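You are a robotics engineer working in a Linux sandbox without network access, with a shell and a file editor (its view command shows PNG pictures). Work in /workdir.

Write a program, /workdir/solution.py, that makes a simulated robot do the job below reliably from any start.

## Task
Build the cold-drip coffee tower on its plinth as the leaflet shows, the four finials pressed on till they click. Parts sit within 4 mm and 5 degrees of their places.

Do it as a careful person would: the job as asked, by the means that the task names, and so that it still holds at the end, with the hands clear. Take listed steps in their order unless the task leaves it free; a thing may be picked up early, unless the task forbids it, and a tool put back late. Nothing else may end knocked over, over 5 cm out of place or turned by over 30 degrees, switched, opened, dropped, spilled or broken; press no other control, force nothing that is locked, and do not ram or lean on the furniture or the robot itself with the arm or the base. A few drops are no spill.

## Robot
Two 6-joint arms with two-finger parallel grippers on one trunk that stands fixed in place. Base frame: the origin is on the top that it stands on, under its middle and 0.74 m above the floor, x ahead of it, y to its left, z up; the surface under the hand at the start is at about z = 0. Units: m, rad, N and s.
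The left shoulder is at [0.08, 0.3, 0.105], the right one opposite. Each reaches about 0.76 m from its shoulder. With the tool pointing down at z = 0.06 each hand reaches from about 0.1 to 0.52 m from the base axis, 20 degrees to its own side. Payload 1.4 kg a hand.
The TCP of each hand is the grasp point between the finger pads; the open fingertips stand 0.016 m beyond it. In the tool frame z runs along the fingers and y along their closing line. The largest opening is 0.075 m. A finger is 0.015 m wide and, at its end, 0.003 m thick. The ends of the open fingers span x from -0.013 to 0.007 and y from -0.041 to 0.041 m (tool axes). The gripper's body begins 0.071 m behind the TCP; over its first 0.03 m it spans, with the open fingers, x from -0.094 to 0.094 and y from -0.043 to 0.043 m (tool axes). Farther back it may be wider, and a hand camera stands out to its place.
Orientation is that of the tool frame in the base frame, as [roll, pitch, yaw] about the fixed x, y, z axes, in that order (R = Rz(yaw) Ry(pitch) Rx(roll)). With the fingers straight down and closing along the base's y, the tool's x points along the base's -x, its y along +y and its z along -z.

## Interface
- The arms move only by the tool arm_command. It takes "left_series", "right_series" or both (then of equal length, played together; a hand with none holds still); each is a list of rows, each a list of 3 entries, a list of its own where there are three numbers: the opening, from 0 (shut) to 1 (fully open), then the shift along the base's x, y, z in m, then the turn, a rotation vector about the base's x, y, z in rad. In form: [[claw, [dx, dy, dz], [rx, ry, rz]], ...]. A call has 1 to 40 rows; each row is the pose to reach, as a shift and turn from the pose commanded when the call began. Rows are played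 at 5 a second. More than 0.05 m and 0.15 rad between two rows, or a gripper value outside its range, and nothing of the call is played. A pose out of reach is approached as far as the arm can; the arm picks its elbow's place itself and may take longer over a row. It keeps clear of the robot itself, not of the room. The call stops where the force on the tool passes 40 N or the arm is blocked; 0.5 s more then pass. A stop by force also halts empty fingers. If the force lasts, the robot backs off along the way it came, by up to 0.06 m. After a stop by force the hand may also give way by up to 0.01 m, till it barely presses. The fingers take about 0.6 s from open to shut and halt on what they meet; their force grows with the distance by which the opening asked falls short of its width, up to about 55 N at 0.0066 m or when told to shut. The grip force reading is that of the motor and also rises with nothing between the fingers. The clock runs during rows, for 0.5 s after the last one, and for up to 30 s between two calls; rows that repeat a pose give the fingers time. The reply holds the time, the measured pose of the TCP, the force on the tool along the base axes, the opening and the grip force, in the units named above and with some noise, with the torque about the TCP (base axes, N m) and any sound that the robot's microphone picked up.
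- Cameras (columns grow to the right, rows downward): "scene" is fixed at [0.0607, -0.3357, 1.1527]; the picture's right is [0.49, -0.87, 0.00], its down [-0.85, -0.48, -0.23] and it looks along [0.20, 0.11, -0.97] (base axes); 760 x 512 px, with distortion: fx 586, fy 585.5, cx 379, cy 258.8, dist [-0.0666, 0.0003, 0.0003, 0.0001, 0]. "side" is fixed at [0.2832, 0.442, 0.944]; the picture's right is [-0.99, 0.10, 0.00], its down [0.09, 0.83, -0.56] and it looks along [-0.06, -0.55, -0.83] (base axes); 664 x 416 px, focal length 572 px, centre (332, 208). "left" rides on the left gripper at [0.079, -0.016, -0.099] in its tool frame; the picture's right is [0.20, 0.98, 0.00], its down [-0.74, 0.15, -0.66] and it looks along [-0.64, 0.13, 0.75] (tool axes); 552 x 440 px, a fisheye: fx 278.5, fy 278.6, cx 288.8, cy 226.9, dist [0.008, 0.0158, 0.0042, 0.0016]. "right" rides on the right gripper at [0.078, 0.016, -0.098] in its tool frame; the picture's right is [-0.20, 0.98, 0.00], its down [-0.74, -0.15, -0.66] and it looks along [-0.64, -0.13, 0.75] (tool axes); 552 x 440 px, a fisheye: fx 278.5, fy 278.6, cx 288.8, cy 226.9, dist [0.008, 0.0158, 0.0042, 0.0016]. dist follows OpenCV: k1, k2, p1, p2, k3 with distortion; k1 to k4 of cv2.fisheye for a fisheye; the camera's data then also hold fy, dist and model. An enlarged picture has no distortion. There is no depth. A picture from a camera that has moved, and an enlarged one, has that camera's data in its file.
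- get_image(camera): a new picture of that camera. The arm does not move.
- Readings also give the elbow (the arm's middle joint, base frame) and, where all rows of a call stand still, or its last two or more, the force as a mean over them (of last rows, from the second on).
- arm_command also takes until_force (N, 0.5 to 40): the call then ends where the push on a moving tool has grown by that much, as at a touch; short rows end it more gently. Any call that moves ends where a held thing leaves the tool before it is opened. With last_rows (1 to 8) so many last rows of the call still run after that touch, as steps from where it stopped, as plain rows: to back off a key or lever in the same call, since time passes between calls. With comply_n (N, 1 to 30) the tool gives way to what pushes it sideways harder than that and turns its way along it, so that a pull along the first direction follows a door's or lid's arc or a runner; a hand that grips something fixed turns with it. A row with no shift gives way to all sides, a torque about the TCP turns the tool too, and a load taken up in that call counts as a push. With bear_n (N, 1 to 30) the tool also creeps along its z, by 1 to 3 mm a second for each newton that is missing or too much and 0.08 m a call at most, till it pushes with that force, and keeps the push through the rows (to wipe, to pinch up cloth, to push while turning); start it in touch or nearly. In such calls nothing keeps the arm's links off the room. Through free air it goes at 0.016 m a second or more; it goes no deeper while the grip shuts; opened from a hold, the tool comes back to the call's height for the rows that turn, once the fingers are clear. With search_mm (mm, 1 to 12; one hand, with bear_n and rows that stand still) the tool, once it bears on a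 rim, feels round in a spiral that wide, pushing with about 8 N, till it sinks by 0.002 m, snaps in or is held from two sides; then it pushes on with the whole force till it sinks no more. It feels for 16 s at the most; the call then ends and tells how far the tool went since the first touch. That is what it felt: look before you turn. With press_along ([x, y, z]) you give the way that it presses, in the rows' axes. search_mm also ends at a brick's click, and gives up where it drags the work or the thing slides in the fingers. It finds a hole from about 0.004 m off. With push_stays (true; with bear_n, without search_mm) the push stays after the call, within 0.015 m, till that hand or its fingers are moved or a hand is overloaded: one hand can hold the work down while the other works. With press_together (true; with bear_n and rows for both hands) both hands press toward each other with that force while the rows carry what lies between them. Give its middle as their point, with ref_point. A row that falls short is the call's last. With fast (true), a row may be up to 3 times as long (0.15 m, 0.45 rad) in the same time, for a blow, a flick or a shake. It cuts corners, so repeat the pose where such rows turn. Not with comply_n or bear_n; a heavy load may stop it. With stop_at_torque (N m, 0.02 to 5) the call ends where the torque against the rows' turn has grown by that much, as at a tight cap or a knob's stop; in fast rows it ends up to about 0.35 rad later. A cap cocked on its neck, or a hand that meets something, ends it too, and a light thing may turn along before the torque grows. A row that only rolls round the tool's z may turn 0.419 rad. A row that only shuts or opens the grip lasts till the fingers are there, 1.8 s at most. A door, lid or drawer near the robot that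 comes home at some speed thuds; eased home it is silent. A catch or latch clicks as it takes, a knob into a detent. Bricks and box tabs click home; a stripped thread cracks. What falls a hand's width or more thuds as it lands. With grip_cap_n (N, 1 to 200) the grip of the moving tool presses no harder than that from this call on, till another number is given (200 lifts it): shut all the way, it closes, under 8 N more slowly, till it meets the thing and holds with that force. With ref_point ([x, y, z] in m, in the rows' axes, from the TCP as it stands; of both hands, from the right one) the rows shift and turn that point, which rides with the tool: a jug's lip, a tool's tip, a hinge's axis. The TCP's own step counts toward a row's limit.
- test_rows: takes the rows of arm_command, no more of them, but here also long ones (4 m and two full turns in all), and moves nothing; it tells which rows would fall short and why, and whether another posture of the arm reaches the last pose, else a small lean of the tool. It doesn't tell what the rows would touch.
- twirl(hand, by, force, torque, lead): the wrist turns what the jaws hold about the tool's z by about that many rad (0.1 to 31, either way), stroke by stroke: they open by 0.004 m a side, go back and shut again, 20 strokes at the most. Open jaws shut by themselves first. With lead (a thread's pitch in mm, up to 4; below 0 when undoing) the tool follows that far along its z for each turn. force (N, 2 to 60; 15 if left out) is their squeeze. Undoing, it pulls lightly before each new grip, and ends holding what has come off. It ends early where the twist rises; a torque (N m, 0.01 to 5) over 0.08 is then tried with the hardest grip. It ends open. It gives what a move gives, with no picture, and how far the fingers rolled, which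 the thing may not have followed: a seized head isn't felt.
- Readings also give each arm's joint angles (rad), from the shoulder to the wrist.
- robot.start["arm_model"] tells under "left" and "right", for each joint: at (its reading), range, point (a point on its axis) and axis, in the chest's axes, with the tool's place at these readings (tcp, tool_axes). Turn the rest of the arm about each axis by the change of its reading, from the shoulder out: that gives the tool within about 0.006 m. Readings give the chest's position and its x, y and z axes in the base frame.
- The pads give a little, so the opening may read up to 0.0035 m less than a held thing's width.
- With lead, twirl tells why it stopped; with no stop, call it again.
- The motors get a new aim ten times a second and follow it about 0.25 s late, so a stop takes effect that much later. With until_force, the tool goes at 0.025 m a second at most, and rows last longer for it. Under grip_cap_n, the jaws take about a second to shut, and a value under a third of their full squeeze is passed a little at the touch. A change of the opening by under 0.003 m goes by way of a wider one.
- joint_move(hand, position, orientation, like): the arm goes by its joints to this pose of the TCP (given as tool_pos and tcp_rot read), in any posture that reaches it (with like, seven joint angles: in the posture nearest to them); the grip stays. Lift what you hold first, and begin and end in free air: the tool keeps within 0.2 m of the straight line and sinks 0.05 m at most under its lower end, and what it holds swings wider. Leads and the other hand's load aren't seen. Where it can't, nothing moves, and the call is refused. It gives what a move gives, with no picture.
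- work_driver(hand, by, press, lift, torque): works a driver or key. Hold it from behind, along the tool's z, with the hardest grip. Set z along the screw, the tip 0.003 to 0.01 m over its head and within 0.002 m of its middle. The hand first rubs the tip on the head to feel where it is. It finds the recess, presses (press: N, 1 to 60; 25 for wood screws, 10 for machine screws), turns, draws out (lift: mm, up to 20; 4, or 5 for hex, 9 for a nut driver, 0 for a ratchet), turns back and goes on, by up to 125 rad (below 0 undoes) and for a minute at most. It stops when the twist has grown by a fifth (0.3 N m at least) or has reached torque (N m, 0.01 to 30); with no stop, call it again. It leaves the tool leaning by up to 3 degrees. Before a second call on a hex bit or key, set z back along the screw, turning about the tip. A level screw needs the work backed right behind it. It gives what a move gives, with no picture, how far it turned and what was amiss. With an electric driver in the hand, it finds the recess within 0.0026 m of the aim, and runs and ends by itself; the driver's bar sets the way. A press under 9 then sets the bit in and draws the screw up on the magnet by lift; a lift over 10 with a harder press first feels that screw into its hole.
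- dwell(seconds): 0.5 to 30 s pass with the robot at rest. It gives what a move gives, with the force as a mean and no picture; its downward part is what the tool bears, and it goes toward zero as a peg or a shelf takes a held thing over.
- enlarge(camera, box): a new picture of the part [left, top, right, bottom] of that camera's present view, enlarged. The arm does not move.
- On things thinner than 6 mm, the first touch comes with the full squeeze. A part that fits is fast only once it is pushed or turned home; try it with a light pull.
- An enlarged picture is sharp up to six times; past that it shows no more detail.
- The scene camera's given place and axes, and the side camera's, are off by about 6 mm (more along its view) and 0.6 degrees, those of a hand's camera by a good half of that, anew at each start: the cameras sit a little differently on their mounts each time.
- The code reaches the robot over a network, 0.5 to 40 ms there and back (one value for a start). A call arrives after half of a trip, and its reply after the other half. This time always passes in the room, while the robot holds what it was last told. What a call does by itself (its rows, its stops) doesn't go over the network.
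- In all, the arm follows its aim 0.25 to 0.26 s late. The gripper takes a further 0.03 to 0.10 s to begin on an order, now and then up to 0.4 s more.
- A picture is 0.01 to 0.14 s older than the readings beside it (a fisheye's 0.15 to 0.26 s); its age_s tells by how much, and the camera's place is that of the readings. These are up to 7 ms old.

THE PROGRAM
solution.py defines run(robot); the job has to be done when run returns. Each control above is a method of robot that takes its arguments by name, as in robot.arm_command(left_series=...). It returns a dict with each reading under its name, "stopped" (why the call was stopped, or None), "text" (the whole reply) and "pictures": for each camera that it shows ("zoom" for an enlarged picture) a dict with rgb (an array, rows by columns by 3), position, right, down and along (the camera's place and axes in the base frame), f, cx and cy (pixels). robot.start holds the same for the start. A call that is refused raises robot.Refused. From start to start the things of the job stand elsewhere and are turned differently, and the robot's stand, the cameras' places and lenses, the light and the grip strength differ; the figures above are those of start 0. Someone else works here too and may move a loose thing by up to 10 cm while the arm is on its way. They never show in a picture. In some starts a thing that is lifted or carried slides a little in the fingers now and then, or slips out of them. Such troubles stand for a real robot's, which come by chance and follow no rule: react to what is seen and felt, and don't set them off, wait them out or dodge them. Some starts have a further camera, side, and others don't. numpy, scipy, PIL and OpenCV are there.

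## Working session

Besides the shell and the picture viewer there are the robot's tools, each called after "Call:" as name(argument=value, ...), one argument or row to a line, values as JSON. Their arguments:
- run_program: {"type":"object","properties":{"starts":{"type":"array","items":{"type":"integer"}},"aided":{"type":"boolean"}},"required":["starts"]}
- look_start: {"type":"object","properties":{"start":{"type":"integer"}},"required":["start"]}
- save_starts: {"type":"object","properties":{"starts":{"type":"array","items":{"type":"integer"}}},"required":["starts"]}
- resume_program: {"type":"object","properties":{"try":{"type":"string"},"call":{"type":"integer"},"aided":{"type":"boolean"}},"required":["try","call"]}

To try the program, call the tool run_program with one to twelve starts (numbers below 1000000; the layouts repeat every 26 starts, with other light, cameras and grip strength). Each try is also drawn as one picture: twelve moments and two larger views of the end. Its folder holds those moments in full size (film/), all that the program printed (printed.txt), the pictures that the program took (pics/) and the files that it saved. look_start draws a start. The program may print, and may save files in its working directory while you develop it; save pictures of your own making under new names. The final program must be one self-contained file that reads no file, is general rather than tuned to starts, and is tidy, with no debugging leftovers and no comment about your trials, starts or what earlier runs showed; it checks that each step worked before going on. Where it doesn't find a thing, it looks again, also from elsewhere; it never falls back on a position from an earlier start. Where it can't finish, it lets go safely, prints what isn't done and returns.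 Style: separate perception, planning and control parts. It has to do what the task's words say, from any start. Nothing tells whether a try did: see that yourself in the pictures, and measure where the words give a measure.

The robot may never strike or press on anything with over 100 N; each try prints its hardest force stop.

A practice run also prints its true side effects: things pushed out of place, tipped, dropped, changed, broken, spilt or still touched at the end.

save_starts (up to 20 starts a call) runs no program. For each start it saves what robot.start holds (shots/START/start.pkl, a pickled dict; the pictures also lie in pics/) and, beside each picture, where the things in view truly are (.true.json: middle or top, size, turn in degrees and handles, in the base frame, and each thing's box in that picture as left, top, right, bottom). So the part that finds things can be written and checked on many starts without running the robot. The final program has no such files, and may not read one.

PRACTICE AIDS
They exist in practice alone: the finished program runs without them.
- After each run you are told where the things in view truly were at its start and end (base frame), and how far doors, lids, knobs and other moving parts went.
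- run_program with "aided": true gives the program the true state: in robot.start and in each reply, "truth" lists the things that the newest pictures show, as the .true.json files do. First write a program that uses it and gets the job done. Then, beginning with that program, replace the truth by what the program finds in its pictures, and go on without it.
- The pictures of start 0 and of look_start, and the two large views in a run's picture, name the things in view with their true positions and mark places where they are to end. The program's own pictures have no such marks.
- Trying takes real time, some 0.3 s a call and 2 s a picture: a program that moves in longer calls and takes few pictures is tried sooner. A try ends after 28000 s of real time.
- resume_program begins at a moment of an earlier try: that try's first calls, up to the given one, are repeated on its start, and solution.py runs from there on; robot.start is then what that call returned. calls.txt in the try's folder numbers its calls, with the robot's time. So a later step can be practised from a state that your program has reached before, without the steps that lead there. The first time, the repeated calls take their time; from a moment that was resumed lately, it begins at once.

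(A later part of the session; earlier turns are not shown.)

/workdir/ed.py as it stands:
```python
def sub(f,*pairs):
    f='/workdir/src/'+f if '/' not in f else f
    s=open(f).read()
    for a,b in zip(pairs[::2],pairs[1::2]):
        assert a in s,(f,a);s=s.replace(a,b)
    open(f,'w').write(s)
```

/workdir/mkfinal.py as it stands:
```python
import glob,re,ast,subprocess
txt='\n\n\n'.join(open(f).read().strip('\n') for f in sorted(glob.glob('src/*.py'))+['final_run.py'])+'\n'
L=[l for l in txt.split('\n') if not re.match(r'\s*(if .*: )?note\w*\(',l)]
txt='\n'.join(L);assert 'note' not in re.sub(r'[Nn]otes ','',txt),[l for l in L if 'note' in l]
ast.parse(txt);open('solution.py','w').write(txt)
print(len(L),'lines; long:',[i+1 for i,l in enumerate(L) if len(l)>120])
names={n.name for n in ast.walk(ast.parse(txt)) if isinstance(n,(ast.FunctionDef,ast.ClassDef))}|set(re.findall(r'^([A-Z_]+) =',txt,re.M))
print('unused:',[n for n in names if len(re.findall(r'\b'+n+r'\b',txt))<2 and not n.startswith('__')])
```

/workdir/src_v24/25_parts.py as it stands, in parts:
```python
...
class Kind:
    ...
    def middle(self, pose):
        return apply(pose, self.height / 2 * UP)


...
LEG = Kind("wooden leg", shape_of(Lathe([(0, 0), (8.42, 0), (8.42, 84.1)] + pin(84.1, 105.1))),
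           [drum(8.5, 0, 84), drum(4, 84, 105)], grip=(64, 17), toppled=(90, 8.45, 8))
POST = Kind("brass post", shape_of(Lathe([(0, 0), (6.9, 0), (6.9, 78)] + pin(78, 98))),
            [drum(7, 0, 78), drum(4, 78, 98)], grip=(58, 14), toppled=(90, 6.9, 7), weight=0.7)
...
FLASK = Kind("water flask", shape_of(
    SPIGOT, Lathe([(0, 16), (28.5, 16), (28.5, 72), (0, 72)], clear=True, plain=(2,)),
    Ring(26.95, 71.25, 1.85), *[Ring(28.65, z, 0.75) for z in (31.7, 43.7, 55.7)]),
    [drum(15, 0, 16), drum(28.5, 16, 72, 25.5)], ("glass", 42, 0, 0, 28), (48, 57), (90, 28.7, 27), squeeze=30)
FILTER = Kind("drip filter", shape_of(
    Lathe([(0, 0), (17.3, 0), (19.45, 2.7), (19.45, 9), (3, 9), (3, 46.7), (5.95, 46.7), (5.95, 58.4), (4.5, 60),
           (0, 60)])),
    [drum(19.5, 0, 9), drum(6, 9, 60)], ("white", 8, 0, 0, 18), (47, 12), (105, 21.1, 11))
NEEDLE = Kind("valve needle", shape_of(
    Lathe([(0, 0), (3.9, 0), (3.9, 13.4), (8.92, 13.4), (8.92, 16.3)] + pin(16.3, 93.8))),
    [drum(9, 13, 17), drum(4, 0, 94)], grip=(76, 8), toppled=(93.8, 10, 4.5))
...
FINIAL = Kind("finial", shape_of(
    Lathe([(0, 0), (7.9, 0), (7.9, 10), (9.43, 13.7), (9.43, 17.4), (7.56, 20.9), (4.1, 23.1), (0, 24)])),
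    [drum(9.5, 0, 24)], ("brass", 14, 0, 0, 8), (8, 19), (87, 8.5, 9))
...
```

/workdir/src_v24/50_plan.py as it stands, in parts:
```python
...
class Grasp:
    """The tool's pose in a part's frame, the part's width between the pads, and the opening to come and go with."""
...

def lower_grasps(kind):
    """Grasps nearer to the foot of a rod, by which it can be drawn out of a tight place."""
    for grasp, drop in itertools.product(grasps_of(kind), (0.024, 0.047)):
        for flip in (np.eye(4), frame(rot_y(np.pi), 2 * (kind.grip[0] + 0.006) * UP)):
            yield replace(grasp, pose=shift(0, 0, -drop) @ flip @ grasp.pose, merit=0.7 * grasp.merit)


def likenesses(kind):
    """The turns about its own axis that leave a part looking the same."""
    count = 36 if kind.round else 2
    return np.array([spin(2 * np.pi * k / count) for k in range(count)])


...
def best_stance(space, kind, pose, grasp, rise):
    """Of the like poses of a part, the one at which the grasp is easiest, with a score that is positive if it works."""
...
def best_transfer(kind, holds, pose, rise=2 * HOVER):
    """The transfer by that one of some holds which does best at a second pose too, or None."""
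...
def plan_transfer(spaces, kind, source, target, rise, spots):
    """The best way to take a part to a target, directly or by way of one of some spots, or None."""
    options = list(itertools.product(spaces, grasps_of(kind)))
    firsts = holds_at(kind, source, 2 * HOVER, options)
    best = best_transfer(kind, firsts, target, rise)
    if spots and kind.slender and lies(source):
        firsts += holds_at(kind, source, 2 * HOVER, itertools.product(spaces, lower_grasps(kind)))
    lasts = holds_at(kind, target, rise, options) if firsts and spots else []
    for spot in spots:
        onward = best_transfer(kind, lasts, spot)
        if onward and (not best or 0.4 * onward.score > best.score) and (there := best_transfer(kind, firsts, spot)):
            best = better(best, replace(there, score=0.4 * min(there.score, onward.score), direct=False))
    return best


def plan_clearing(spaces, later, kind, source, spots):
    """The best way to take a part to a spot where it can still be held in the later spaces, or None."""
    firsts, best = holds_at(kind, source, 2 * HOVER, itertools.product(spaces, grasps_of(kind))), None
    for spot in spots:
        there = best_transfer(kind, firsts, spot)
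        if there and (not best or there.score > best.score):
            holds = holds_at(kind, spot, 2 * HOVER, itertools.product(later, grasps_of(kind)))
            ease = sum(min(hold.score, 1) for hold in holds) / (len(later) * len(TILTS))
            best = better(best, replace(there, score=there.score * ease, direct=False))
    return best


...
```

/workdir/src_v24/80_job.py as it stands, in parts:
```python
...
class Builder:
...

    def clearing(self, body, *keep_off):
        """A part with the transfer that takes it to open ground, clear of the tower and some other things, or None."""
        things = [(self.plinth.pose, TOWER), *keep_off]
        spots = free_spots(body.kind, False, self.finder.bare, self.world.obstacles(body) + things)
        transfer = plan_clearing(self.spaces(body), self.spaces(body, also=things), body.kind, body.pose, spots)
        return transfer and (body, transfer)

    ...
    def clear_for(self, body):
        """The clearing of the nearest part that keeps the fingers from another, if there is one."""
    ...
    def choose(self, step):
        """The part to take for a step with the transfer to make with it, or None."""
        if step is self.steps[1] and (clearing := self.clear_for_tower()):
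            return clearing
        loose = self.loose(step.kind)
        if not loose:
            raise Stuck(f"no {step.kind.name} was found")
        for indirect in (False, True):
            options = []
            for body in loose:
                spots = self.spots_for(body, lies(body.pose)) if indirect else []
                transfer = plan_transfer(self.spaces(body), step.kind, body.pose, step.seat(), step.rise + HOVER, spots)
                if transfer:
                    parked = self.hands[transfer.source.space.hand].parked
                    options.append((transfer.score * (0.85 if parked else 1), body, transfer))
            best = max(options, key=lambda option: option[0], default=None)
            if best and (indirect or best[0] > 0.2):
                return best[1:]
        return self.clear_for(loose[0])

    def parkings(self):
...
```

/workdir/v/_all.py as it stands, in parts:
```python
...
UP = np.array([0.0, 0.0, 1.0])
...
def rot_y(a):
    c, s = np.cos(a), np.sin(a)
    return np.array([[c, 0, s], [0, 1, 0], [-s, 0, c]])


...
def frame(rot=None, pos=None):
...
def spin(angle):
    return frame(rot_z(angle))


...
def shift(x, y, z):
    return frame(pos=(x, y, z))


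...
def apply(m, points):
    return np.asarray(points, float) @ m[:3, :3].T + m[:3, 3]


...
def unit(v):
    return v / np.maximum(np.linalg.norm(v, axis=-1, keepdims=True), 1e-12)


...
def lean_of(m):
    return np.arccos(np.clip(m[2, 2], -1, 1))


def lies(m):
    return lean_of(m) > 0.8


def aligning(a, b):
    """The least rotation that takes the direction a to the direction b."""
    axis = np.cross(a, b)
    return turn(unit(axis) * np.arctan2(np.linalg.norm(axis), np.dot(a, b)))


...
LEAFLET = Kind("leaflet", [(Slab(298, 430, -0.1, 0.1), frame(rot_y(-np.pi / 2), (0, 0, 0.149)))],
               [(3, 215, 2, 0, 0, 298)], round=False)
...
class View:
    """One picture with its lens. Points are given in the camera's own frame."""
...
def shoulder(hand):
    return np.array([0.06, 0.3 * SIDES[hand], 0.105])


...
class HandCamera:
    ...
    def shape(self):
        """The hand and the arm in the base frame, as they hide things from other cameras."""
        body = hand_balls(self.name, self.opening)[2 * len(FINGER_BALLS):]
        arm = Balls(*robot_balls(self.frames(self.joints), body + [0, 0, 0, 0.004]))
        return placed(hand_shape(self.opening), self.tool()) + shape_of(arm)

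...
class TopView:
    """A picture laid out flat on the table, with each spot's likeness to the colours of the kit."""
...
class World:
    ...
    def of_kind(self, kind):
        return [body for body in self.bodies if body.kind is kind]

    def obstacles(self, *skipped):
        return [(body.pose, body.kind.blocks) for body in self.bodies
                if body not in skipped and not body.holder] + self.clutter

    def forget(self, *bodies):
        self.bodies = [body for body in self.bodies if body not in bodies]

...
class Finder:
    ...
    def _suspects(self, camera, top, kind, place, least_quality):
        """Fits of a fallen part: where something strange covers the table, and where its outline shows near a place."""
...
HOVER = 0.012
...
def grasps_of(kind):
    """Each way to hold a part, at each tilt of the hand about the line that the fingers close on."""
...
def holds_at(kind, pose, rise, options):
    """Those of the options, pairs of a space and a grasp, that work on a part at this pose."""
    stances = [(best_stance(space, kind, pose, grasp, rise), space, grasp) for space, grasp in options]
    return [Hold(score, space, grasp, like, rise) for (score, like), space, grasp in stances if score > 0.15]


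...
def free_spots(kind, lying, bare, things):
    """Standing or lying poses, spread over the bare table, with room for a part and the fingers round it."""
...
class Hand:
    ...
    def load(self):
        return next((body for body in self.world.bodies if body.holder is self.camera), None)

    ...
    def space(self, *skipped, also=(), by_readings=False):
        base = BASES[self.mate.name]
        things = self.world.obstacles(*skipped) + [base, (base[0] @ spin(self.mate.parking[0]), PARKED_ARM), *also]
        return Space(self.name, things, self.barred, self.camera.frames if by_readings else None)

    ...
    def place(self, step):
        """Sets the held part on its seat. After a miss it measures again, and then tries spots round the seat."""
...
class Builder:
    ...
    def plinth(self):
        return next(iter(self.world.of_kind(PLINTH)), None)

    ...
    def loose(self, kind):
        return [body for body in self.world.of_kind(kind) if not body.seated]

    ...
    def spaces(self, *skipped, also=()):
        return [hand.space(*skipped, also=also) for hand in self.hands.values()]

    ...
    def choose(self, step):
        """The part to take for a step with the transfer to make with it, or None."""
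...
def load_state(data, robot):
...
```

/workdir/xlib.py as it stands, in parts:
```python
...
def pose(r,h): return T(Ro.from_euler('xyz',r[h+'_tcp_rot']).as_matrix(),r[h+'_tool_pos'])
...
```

View /workdir/v/a.png

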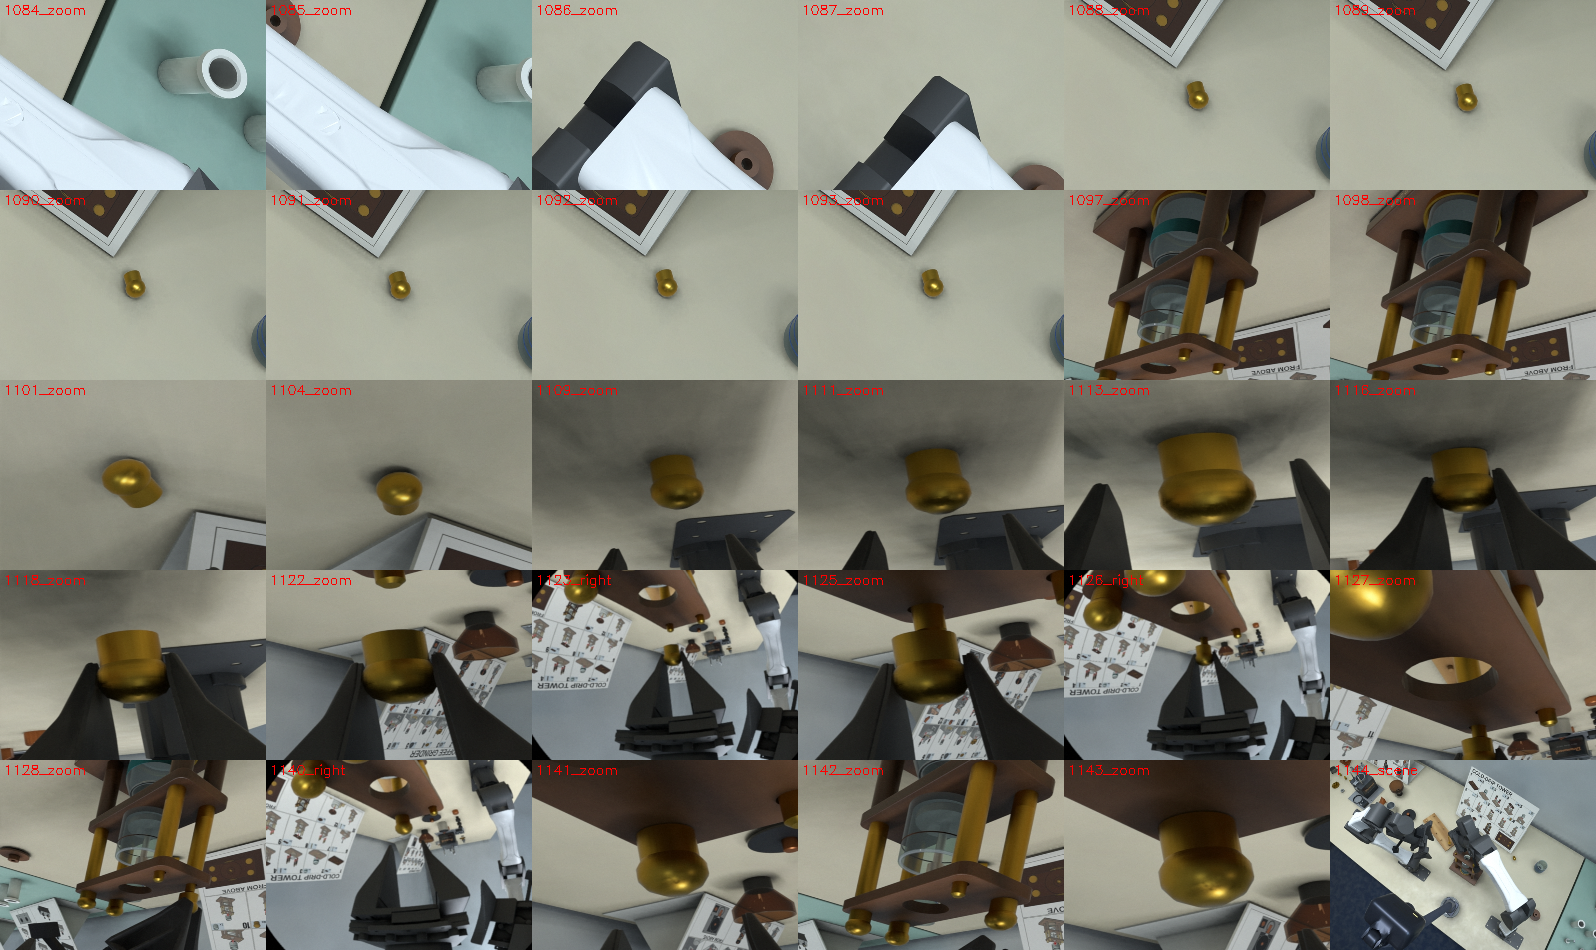

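View /workdir/v/b.png

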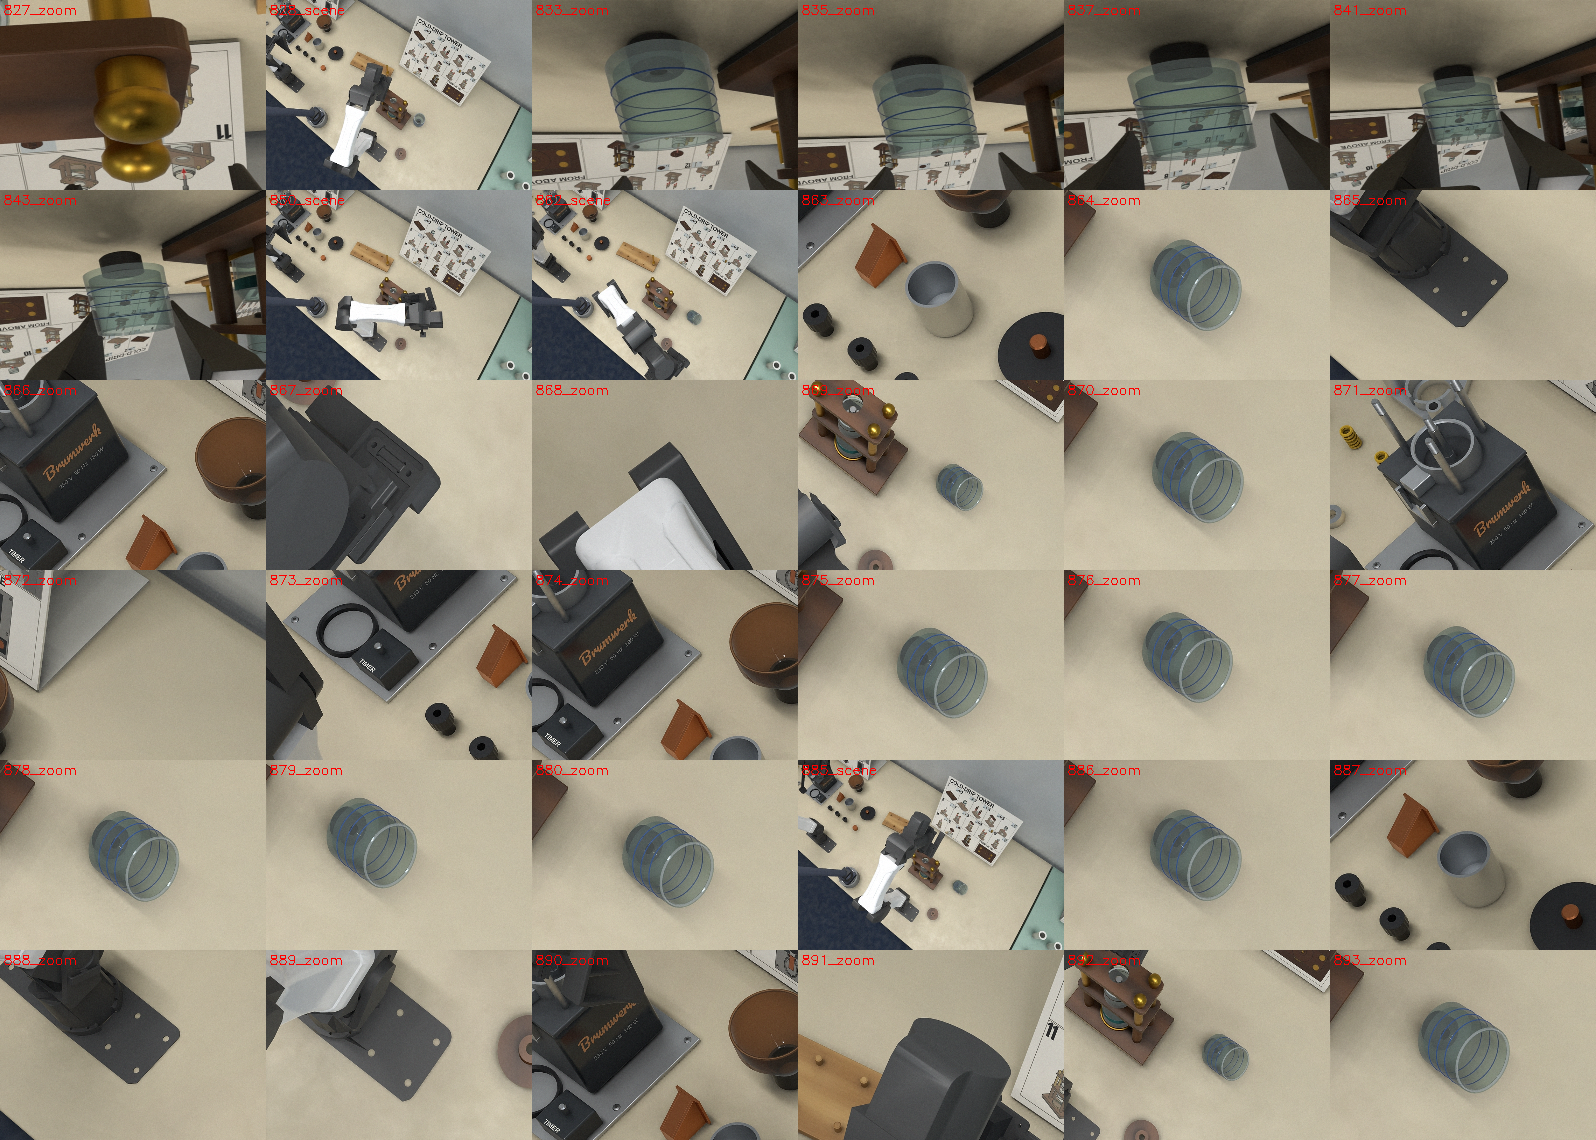

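```bash
cd /workdir; grep -n "def rests" -B14 -A24 src/25_parts.py | cut -d- -f2- | cut -c1-125; grep -n "^FLASK\|^CYLINDER\|^CARAFE\|^FINIAL" -A4 src/25_parts.py | cut -c1-125; grep -n "def lies" -A3 src/*.py; sed -n 50,80p src/55_steps.py
cat > m41.py <<'E'
from rv import *
import glob
class R: log=[]
d='runs/024_start174/pics/'
j=json.load(open(d+'1090_zoom.json'));P=np.array(j['position']);Rr=np.array([j['right'],j['down'],j['along']]);im=cv2.imread(d+'1090_zoom.png');H,W=im.shape[:2]
def g(u,v,z=.009):
    r=Rr.T@np.array([(u*W/266-j['cx'])/j['f'],(v*H/190-j['cy'])/j['f'],1]);return P+r*(z-P[2])/r[2]
foot,top=g(132,82),g(136,101);print(foot,top,'leaflet corner',g(113,64,0))
f=[x for x in glob.glob('runs/02[123]_start148/state_17*')][0]
b=load_state(open(f,'rb').read(),R());w=b.world;print(b.plinth.pose[:3,3],[(x.kind.name,x.pose[:2,3].round(2).tolist()) for x in w.bodies if not x.seated])
for h in b.hands.values(): h.usual_parking=h.parking
fin=b.loose(FINIAL)[0];ax=unit((top-foot)*[1,1,0])
fin.pose=frame(aligning(UP,ax),foot)
t=time.time();c=b.choose(b.steps[17]);print(c and (c[1].score,c[1].direct),time.time()-t)
hs=holds_at(FINIAL,fin.pose,2*HOVER,itertools.product(b.spaces(fin),grasps_of(FINIAL)));print([(x.space.hand,round(x.score,2),round(np.degrees(np.pi-lean_of(x.grasp.pose)))) for x in hs])
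E
python m41.py 2>&1 | tail -6 | cut -c1-500
```

```text
    weight: float = 0.3
    squeeze: float = 200.0
    round: bool = True

    def __post_init__(self):
        self.blocks, self.grip = np.array(self.blocks, float) / 1000, np.array(self.grip, float) / 1000
        self.height, self.bulk = self.blocks[:, 5].max(), self.blocks * [1, 1, 1, 0, 1, 1]
        self.radius = (np.hypot(self.blocks[:, 0], self.blocks[:, 1]) + self.blocks[:, 2]).max()
        self.least_fit, self.slender = 0.38 if "glass" in self.patch else 0.5, self.height > 5 * self.radius

    def lying(self):
        """Its pose when it lies along x with its middle over the origin."""
        return frame(rot_y(np.radians(self.toppled[0])), (-self.height / 2, 0, self.toppled[1] / 1000))

32:    def rests(self, count):
        """Its poses at rest over the origin, standing and lying, at so many turns about the vertical."""
        spins = [spin(2 * np.pi * k / count) for k in range(count)]
        standing_up = spins[:1 if self.round else count // 2] * (self is not NEEDLE)
        return standing_up + [turned @ self.lying() for turned in spins if self.toppled]

    def leanings(self, count):
        """The poses of a rod that stands on the origin and leans on something."""
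        return [spin(2 * np.pi * k / count) @ frame(rot_y(lean), np.sin(lean) * self.radius * UP)
                for lean in (0.35, 0.7, 1.1) for k in range(count * self.slender)]

    def middle(self, pose):
        return apply(pose, self.height / 2 * UP)


def pin(bottom, top):
    """Profile of a chamfered brass pin."""
    return [(3.93, bottom), (3.93, top - 1.5), (2.45, top), (0, top)]


def drum(radius, bottom, top, bore=0):
    return 0, 0, radius, bore, bottom, top


def corners_of(blocks):
90:CARAFE = Kind("carafe", shape_of(
91-    Lathe([(0, 1.1), (28.55, 1.1), (28.55, 46.1), (22, 62), (0, 62)], clear=True, plain=(2, 3)),
92-    Ring(21.45, 61.05, 2.1), Ring(28.65, 29.4), Ring(28.65, 43.6)),
93-    [drum(28.5, 0, 54), drum(23, 54, 62)], ("glass", 32, 0, 0, 28), (24, 57), (90, 28.6, 27), squeeze=30)
94:CYLINDER = Kind("coffee cylinder", shape_of(
95-    SPIGOT, Lathe([(0, 15.9), (23.95, 15.9), (23.95, 66), (0, 66)], clear=True, plain=(2,)),
96-    Ring(22.35, 65, 2.05), Ring(24.2, 49.2, 0.7)),
97-    [drum(15, 0, 16), drum(24, 16, 66, 21)], ("glass", 38, 0, 0, 24), (42, 48), (90, 24.2, 23), squeeze=30)
98:FLASK = Kind("water flask", shape_of(
99-    SPIGOT, Lathe([(0, 16), (28.5, 16), (28.5, 72), (0, 72)], clear=True, plain=(2,)),
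100-    Ring(26.95, 71.25, 1.85), *[Ring(28.65, z, 0.75) for z in (31.7, 43.7, 55.7)]),
101-    [drum(15, 0, 16), drum(28.5, 16, 72, 25.5)], ("glass", 42, 0, 0, 28), (48, 57), (90, 28.7, 27), squeeze=30)
102-FILTER = Kind("drip filter", shape_of(
--
112:FINIAL = Kind("finial", shape_of(
113-    Lathe([(0, 0), (7.9, 0), (7.9, 10), (9.43, 13.7), (9.43, 17.4), (7.56, 20.9), (4.1, 23.1), (0, 24)])),
114-    [drum(9.5, 0, 24)], ("brass", 14, 0, 0, 8), (8, 19), (87, 8.5, 9))
115-LEAFLET = Kind("leaflet", [(Slab(298, 430, -0.1, 0.1), frame(rot_y(-np.pi / 2), (0, 0, 0.149)))],
116-               [(3, 215, 2, 0, 0, 298)], round=False)
src/10_geom.py:94:def lies(m):
src/10_geom.py-95-    return lean_of(m) > 0.8
src/10_geom.py-96-
src/10_geom.py-97-


def free_spots(kind, lying, bare, things):
    """Standing or lying poses, spread over the bare table, with room for a part and the fingers round it."""
    extent, apart = (np.hypot(kind.radius, kind.height / 2) - 0.01, 0.07) if lying else (kind.radius, 0.04)
    room = cv2.distanceTransform(bare.astype(np.uint8), cv2.DIST_L2, 5)[::3, ::3].ravel() * TopView.CELL
    points = np.c_[TopView.GRID[::3, ::3].reshape(-1, 2), np.zeros(len(room))]
    reach = np.min([np.linalg.norm((points - shoulder(hand))[:, :2], axis=1) for hand in SIDES], axis=0)
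    room = np.minimum(room + 0.015, block_distances(points + 0.01 * UP, things + STAND))
    room[(points[:, 0] < 0.08) | (reach < 0.17) | (reach > 0.45)] = 0
    chosen = []
    while room.max() > extent + 0.03:
        chosen.append(points[room.argmax()])
        room[np.linalg.norm(points - chosen[-1], axis=1) < apart] = 0
    return [frame(pos=point) @ rest for point in chosen for rest in kind.rests(8) if lies(rest) == lying]


def vantage_points(space, point, count):
    """Postures, far apart and well clear of everything, from which the hand's camera sees a point."""
    poses = np.array([frame(rot_z(yaw) @ rot_y(np.pi - tilt), point) @ shift(0.02, 0, -distance)
                      for yaw in np.arange(0, 2 * np.pi, np.pi / 8) for tilt in (0.1, 0.35, 0.6, 0.85)
                      for distance in (0.13, 0.17, 0.22)])
    joints = joints_for(space.hand, poses)
    joints = joints[(joint_margin(joints) > 0.1) & (joints[:, 2] > 0.6) & (np.abs(joints[:, 5]) < 1.5)]
    if len(joints):
        joints = joints[space.clearance(joints, hand_balls(space.hand, WIDEST)) > 0.027]
    chosen = list(joints[np.argsort(np.abs(joints[:, 4:]).sum(axis=1))[:1]])
    while 0 < len(chosen) < min(count, len(joints)):
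        apart = np.linalg.norm((joints[:, None] - chosen) * [2, 2, 2, 1, 1, 0.5], axis=2).min(axis=1)
        chosen.append(joints[apart.argmax()])
    return chosen[:1] + sorted(chosen[1:], key=lambda posture: posture[5])
[ 0.4546 -0.1297  0.009 ] [ 0.4398 -0.1422  0.009 ] leaflet corner [ 0.4647 -0.105   0.    ]
[ 0.2217  0.0421 -0.    ] [('plinth', [0.22, 0.04]), ('leaflet', [0.47, 0.09]), ('rack', [0.33, 0.31]), ('valve needle', [0.3, 0.21]), ('water flask', [0.46, -0.3]), ('finial', [0.34, -0.05]), ('lid', [0.23, -0.4])]
(np.float64(0.06368205536965112), False) 13.26784372329712
[('right', np.float64(0.2), 65)]
```

```bash
cd /workdir && python - <<'E'
from ed import sub
sub('src/25_parts.py',
'''        """The poses of a rod that stands on the origin and leans on something."""
        return [spin(2 * np.pi * k / count) @ frame(rot_y(lean), np.sin(lean) * self.radius * UP)
                for lean in (0.35, 0.7, 1.1) for k in range(count * self.slender)]
''','''        """Its poses on the edge of its foot at the origin: a rod leaning on something, or the flask on its shoulder."""
        leans, foot = (0.35, 0.7, 1.1) * self.slender + (0.85,) * (self is FLASK), self.blocks[0, 2]
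        return [spin(2 * np.pi * k / count) @ frame(rot_y(lean), np.sin(lean) * foot * UP)
                for lean in leans for k in range(count)]
''')
sub('src/50_plan.py',
'''def lower_grasps(kind):
    """Grasps nearer to the foot of a rod, by which it can be drawn out of a tight place."""
    for grasp, drop in itertools.product(grasps_of(kind), (0.024, 0.047)):
''','''def rescue_grasps(kind):
    """Grasps by which a lying part can be taken out of a tight place: a finial by its ends, a rod nearer its foot."""
    if kind is FINIAL:
        pose = frame(np.roll(np.eye(3), 1, axis=0), kind.height / 2 * UP) @ shift(0, 0, -0.01)
        yield Grasp(pose, kind.height, kind.height + 0.014, 0.6)
    for grasp, drop in itertools.product(grasps_of(kind), (0.024, 0.047) * kind.slender):
''',
"""    if spots and kind.slender and lies(source):
        firsts += holds_at(kind, source, 2 * HOVER, itertools.product(spaces, lower_grasps(kind)))""",
"""    if spots and lies(source):
        firsts += holds_at(kind, source, 2 * HOVER, itertools.product(spaces, rescue_grasps(kind)))""")
sub('src/25_parts.py',"""0.38 if "glass" in self.patch else 0.5, self.height > 5 * self.radius""","""0.38 if "glass" in self.patch else 0.5, bool(self.height > 5 * self.radius)""")
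E
cat >> m41.py <<'E'
print([(k.name,k.slender,k.blocks[0,2],k.radius) for k in (LEG,POST,NEEDLE,FILTER) ])
for dx,dy in ((0,0),(.012,0),(.02,.01)):
    fin.pose=frame(aligning(UP,ax),foot+[dx,dy,0])
    hs=holds_at(FINIAL,fin.pose,2*HOVER,itertools.product(b.spaces(fin),rescue_grasps(FINIAL)));print([(x.space.hand,round(x.score,2),(x.pose@x.grasp.pose)[:3,1:].round(2).T.tolist()) for x in hs])
E
cat > m42.py <<'E'
from rv import *
import glob,dev
G=dev.__dict__
class R: log=[]
G['_REC'][:]=[R];G['note_fit']=lambda *a:None
def V(n):
    f=f'runs/024_start170/pics/{n}';j=json.load(open(f+'.json'));j['rgb']=cv2.imread(f+'.png')[...,::-1].copy();return View(j)
b=load_state(open(glob.glob('runs/022_start144/state_18*')[0],'rb').read(),R());w=b.world
for h in b.hands.values(): h.usual_parking=h.parking
cam=w.fixed[0];full=V('862_scene');cam.lens=full;cam.locate=lambda view=None,_l=cam.locate:(full.told_pose,_l(full)[1])
fl=b.loose(FLASK)[0];place=FLASK.middle(fl.pose)*[1,1,0];w.forget(fl)
wide,near=V('869_zoom'),V('870_zoom');w.zoom=lambda c,p,m:wide if m==0.02 else near
t=time.time();top=TopView(full,full.told_pose);b.finder.foreign=b.finder.foreign&False
top.strays=lambda *a:[]
S=b.finder._suspects(cam,top,FLASK,place,.62);print([x[:100] for x in G['_NOTES'] if 'fallen' in x],len(S),round(time.time()-t))
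if S:
    w.bodies.append(S[0]);c=b.choose(b.steps[18]);print(c and (c[1].score,c[1].direct,round(np.degrees(np.pi-lean_of(c[1].source.grasp.pose))),(c[1].source.pose@c[1].source.grasp.pose)[:3,1:].T.round(2).tolist()))
E
(python m41.py > v/o41.txt 2>&1 & python m42.py > v/o42.txt 2>&1; wait); tail -6 v/o41.txt | cut -c1-400; tail -5 v/o42.txt | cut -c1-900
```

```text
(np.float64(0.06368205536965112), False) 13.746620655059814
[('right', np.float64(0.2), 65)]
[('wooden leg', True, np.float64(0.0085), np.float64(0.0085)), ('brass post', True, np.float64(0.007), np.float64(0.007)), ('valve needle', True, np.float64(0.009), np.float64(0.009)), ('drip filter', False, np.float64(0.0195), np.float64(0.0195))]
[]
[]
[]
['0   fallen? scene water flask (array([ 0.297, -0.476,  0.033]), 48, 0.84, 812)', '0   fallen? scene water flask (array([ 0.297, -0.486,  0.034]), 46, 0.56, 813)', '0   fallen? scene water flask (array([ 0.296, -0.494,  0.04 ]), 18, 0.4, 789)', '0   fallen? scene water flask (array([ 0.293, -0.482,  0.045]), 10, 0.4, 796)', '0   fallen? scene water flask (array([ 0.297, -0.476,  0.032]), 48, 0.85, 813)', '0   fallen? scene water flask (array([ 0.291, -0.486,  0.045]), 43, 0.25, 813)'] 2 4
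(np.float64(0.8959601683933623), True, 42, [[0.98, -0.22, 0.02], [0.05, 0.1, -0.99], [0.29, -0.49, 0.06]])
```

```bash
cd /workdir && python - <<'E'
from ed import sub
sub('src/50_plan.py',
'''    if kind is FINIAL:
        pose = frame(np.roll(np.eye(3), 1, axis=0), kind.height / 2 * UP) @ shift(0, 0, -0.01)
        yield Grasp(pose, kind.height, kind.height + 0.014, 0.6)
''','''    for turn in (0, np.pi) * (kind is FINIAL):
        pose = frame(np.roll(np.eye(3), 1, axis=0), kind.height / 2 * UP) @ shift(0, 0, -0.01) @ spin(turn)
        yield Grasp(pose, kind.height, kind.height + 0.012, 0.6)
''')
E
cat > m43.py <<'E'
from rv import *
import glob
class R: log=[]
b=load_state(open(glob.glob('runs/02[123]_start148/state_17*')[0],'rb').read(),R());w=b.world
for h in b.hands.values(): h.usual_parking=h.parking
fin=b.loose(FINIAL)[0];foot=np.array([.4546,-.1297,.009]);ax=unit(np.array([-.0148,-.0125,0]))
print([(p[:2,3].round(3).tolist(),round(bl[0,2],3)) for p,bl in w.clutter if np.linalg.norm(p[:3,3]-foot)<.15],apply(w.of_kind(LEAFLET)[0].pose,[(0,-.215,0),(0,.215,0)]).round(3).tolist())
for dx,dy in ((0,0),(.008,0),(.016,0),(-.02,0),(-.05,0)):
    fin.pose=frame(aligning(UP,ax),foot+[dx,dy,0])
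    for gs in (rescue_grasps,grasps_of):
        hs=holds_at(FINIAL,fin.pose,2*HOVER,itertools.product(b.spaces(fin),gs(FINIAL)));print(dx,gs.__name__,[(x.space.hand[0],round(float(x.score),2),round(np.degrees(np.pi-lean_of(x.grasp.pose)))) for x in hs])
fin.pose=frame(aligning(UP,ax),foot);sp=b.spaces(fin)[1]
for g in grasps_of(FINIAL):
    s,p=best_stance(sp,FINIAL,fin.pose,g,2*HOVER);print(round(np.degrees(np.pi-lean_of(g.pose))),round(float(s),2),end='; ')
E
python m43.py 2>&1 | tail -14 | cut -c1-400
```

```text
[] [[0.454, -0.126, -0.009], [0.486, 0.302, -0.01]]
0 rescue_grasps []
0 grasps_of [('r', 0.21, 65)]
0.008 rescue_grasps []
0.008 grasps_of []
0.016 rescue_grasps []
0.016 grasps_of []
-0.02 rescue_grasps [('l', 0.84, 90), ('r', 0.68, 90), ('r', 0.71, 90)]
-0.02 grasps_of [('r', 0.62, 65)]
-0.05 rescue_grasps [('l', 0.83, 90), ('r', 0.89, 90), ('r', 0.92, 90)]
-0.05 grasps_of [('l', 0.47, 90), ('l', 0.46, 90), ('r', 0.52, 90), ('r', 0.84, 65)]
90 -0.0; 65 0.21; 30 0.0; 20 0.0; 10 0.0; 0 -0.0; 8 -0.0; 16 -0.0; 24 -0.0; 30 -0.0; 36 -0.0; 42 -0.0; 48 -0.0; 56 -0.0; 65 -0.0; 75 -0.0; 82 -0.0; 90 -0.0; 105 -0.0; 120 -0.0; 22 -0.0; 22 0.0; 16 -0.0; 16 0.0; 
```

```bash
cd /workdir && python - <<'E'
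from ed import sub
sub('src/50_plan.py',
'''def likenesses(kind):''','''def ways_to_take(spaces, kind, source):
    """Pairs of a space and a grasp by which a part might be taken, to be put down on the table."""
    return itertools.product(spaces, [*grasps_of(kind), *(rescue_grasps(kind) if lies(source) else ())])


def likenesses(kind):''',
"""    firsts = holds_at(kind, source, 2 * HOVER, options)
    best = best_transfer(kind, firsts, target, rise)
    if spots and lies(source):
        firsts += holds_at(kind, source, 2 * HOVER, itertools.product(spaces, rescue_grasps(kind)))
""","""    firsts = holds_at(kind, source, 2 * HOVER, options)
    best = best_transfer(kind, firsts, target, rise)
    if spots and lies(source):
        firsts = holds_at(kind, source, 2 * HOVER, ways_to_take(spaces, kind, source))
""",
"""holds_at(kind, source, 2 * HOVER, itertools.product(spaces, grasps_of(kind))), None""",
"""holds_at(kind, source, 2 * HOVER, ways_to_take(spaces, kind, source)), None""")
sub('src/80_job.py',
"""    def clearing(self, body, *keep_off):""","""    def clearing(self, body, *keep_off, lying=False):""",
"""        spots = free_spots(body.kind, False, self.finder.bare, self.world.obstacles(body) + things)
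""","""        spots = free_spots(body.kind, lying, self.finder.bare, self.world.obstacles(body) + things)
""",
"""        return self.clear_for(loose[0])
""","""        return self.clear_for(loose[0]) or (self.clearing(loose[0], lying=True) if lies(loose[0].pose) else None)
""")
E
cat > m44.py <<'E'
from rv import *
import glob
class R: log=[]
b=load_state(open(glob.glob('runs/02[123]_start148/state_17*')[0],'rb').read(),R());w=b.world
for h in b.hands.values(): h.usual_parking=h.parking
fin=b.loose(FINIAL)[0];foot=np.array([.4546,-.1297,.009]);ax=unit(np.array([-.0148,-.0125,0]))
fin.pose=frame(aligning(UP,ax),foot+[-.02,0,0]);t=time.time()
if sys.argv[1]=='a':
    c=b.clearing(fin,lying=True);print(c and (c[1].score,c[1].source.grasp.width,c[1].target.pose[:3,3]),time.time()-t)
else:
    c=b.choose(b.steps[17]);print(c and (c[1].score,c[1].direct,c[1].source.grasp.width,lies(c[1].target.pose)),time.time()-t)
    fin.pose=frame(aligning(UP,ax),foot+[.016,0,0]);print(b.choose(b.steps[17]))
E
(python m44.py a > v/oa.txt 2>&1 & python m44.py b > v/ob.txt 2>&1; wait); tail -3 v/oa.txt v/ob.txt | cut -c1-200; python smoke.py 10 2>&1 | head -2; python mkfinal.py; python -c "import solution; print('ok')"; cp -r src src_v25
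```

```text
10 missing [] plinth [0.26 0.04] 8s
 done 21 calls 359 pics 394 sim 767 cpu 69 noview 0
2551 lines; long: []
unused: []
ok
tail: option used in invalid context -- 3
```

```bash
cd /workdir && cat v/oa.txt v/ob.txt | cut -c1-200 | tail -8
```

```text
(np.float64(0.10344133863198365), np.float64(0.024), array([0.3305, 0.1205, 0.0085])) 26.546655416488647
(np.float64(0.21668811082809303), False, np.float64(0.024), np.True_) 14.883065938949585
None
```

```bash
cd /workdir && sed -i 's/kind.height + 0.012, 0.6)/kind.height + 0.012, 0.15)/' src/50_plan.py && grep -n "kind.height + 0.012" src/50_plan.py && python mkfinal.py && python -c "import solution; print('ok')" && cp src/* src_v25/ && cp solution.py final_v25.py
```

```text
97:        yield Grasp(pose, kind.height, kind.height + 0.012, 0.15)
2551 lines; long: []
unused: []
ok
```

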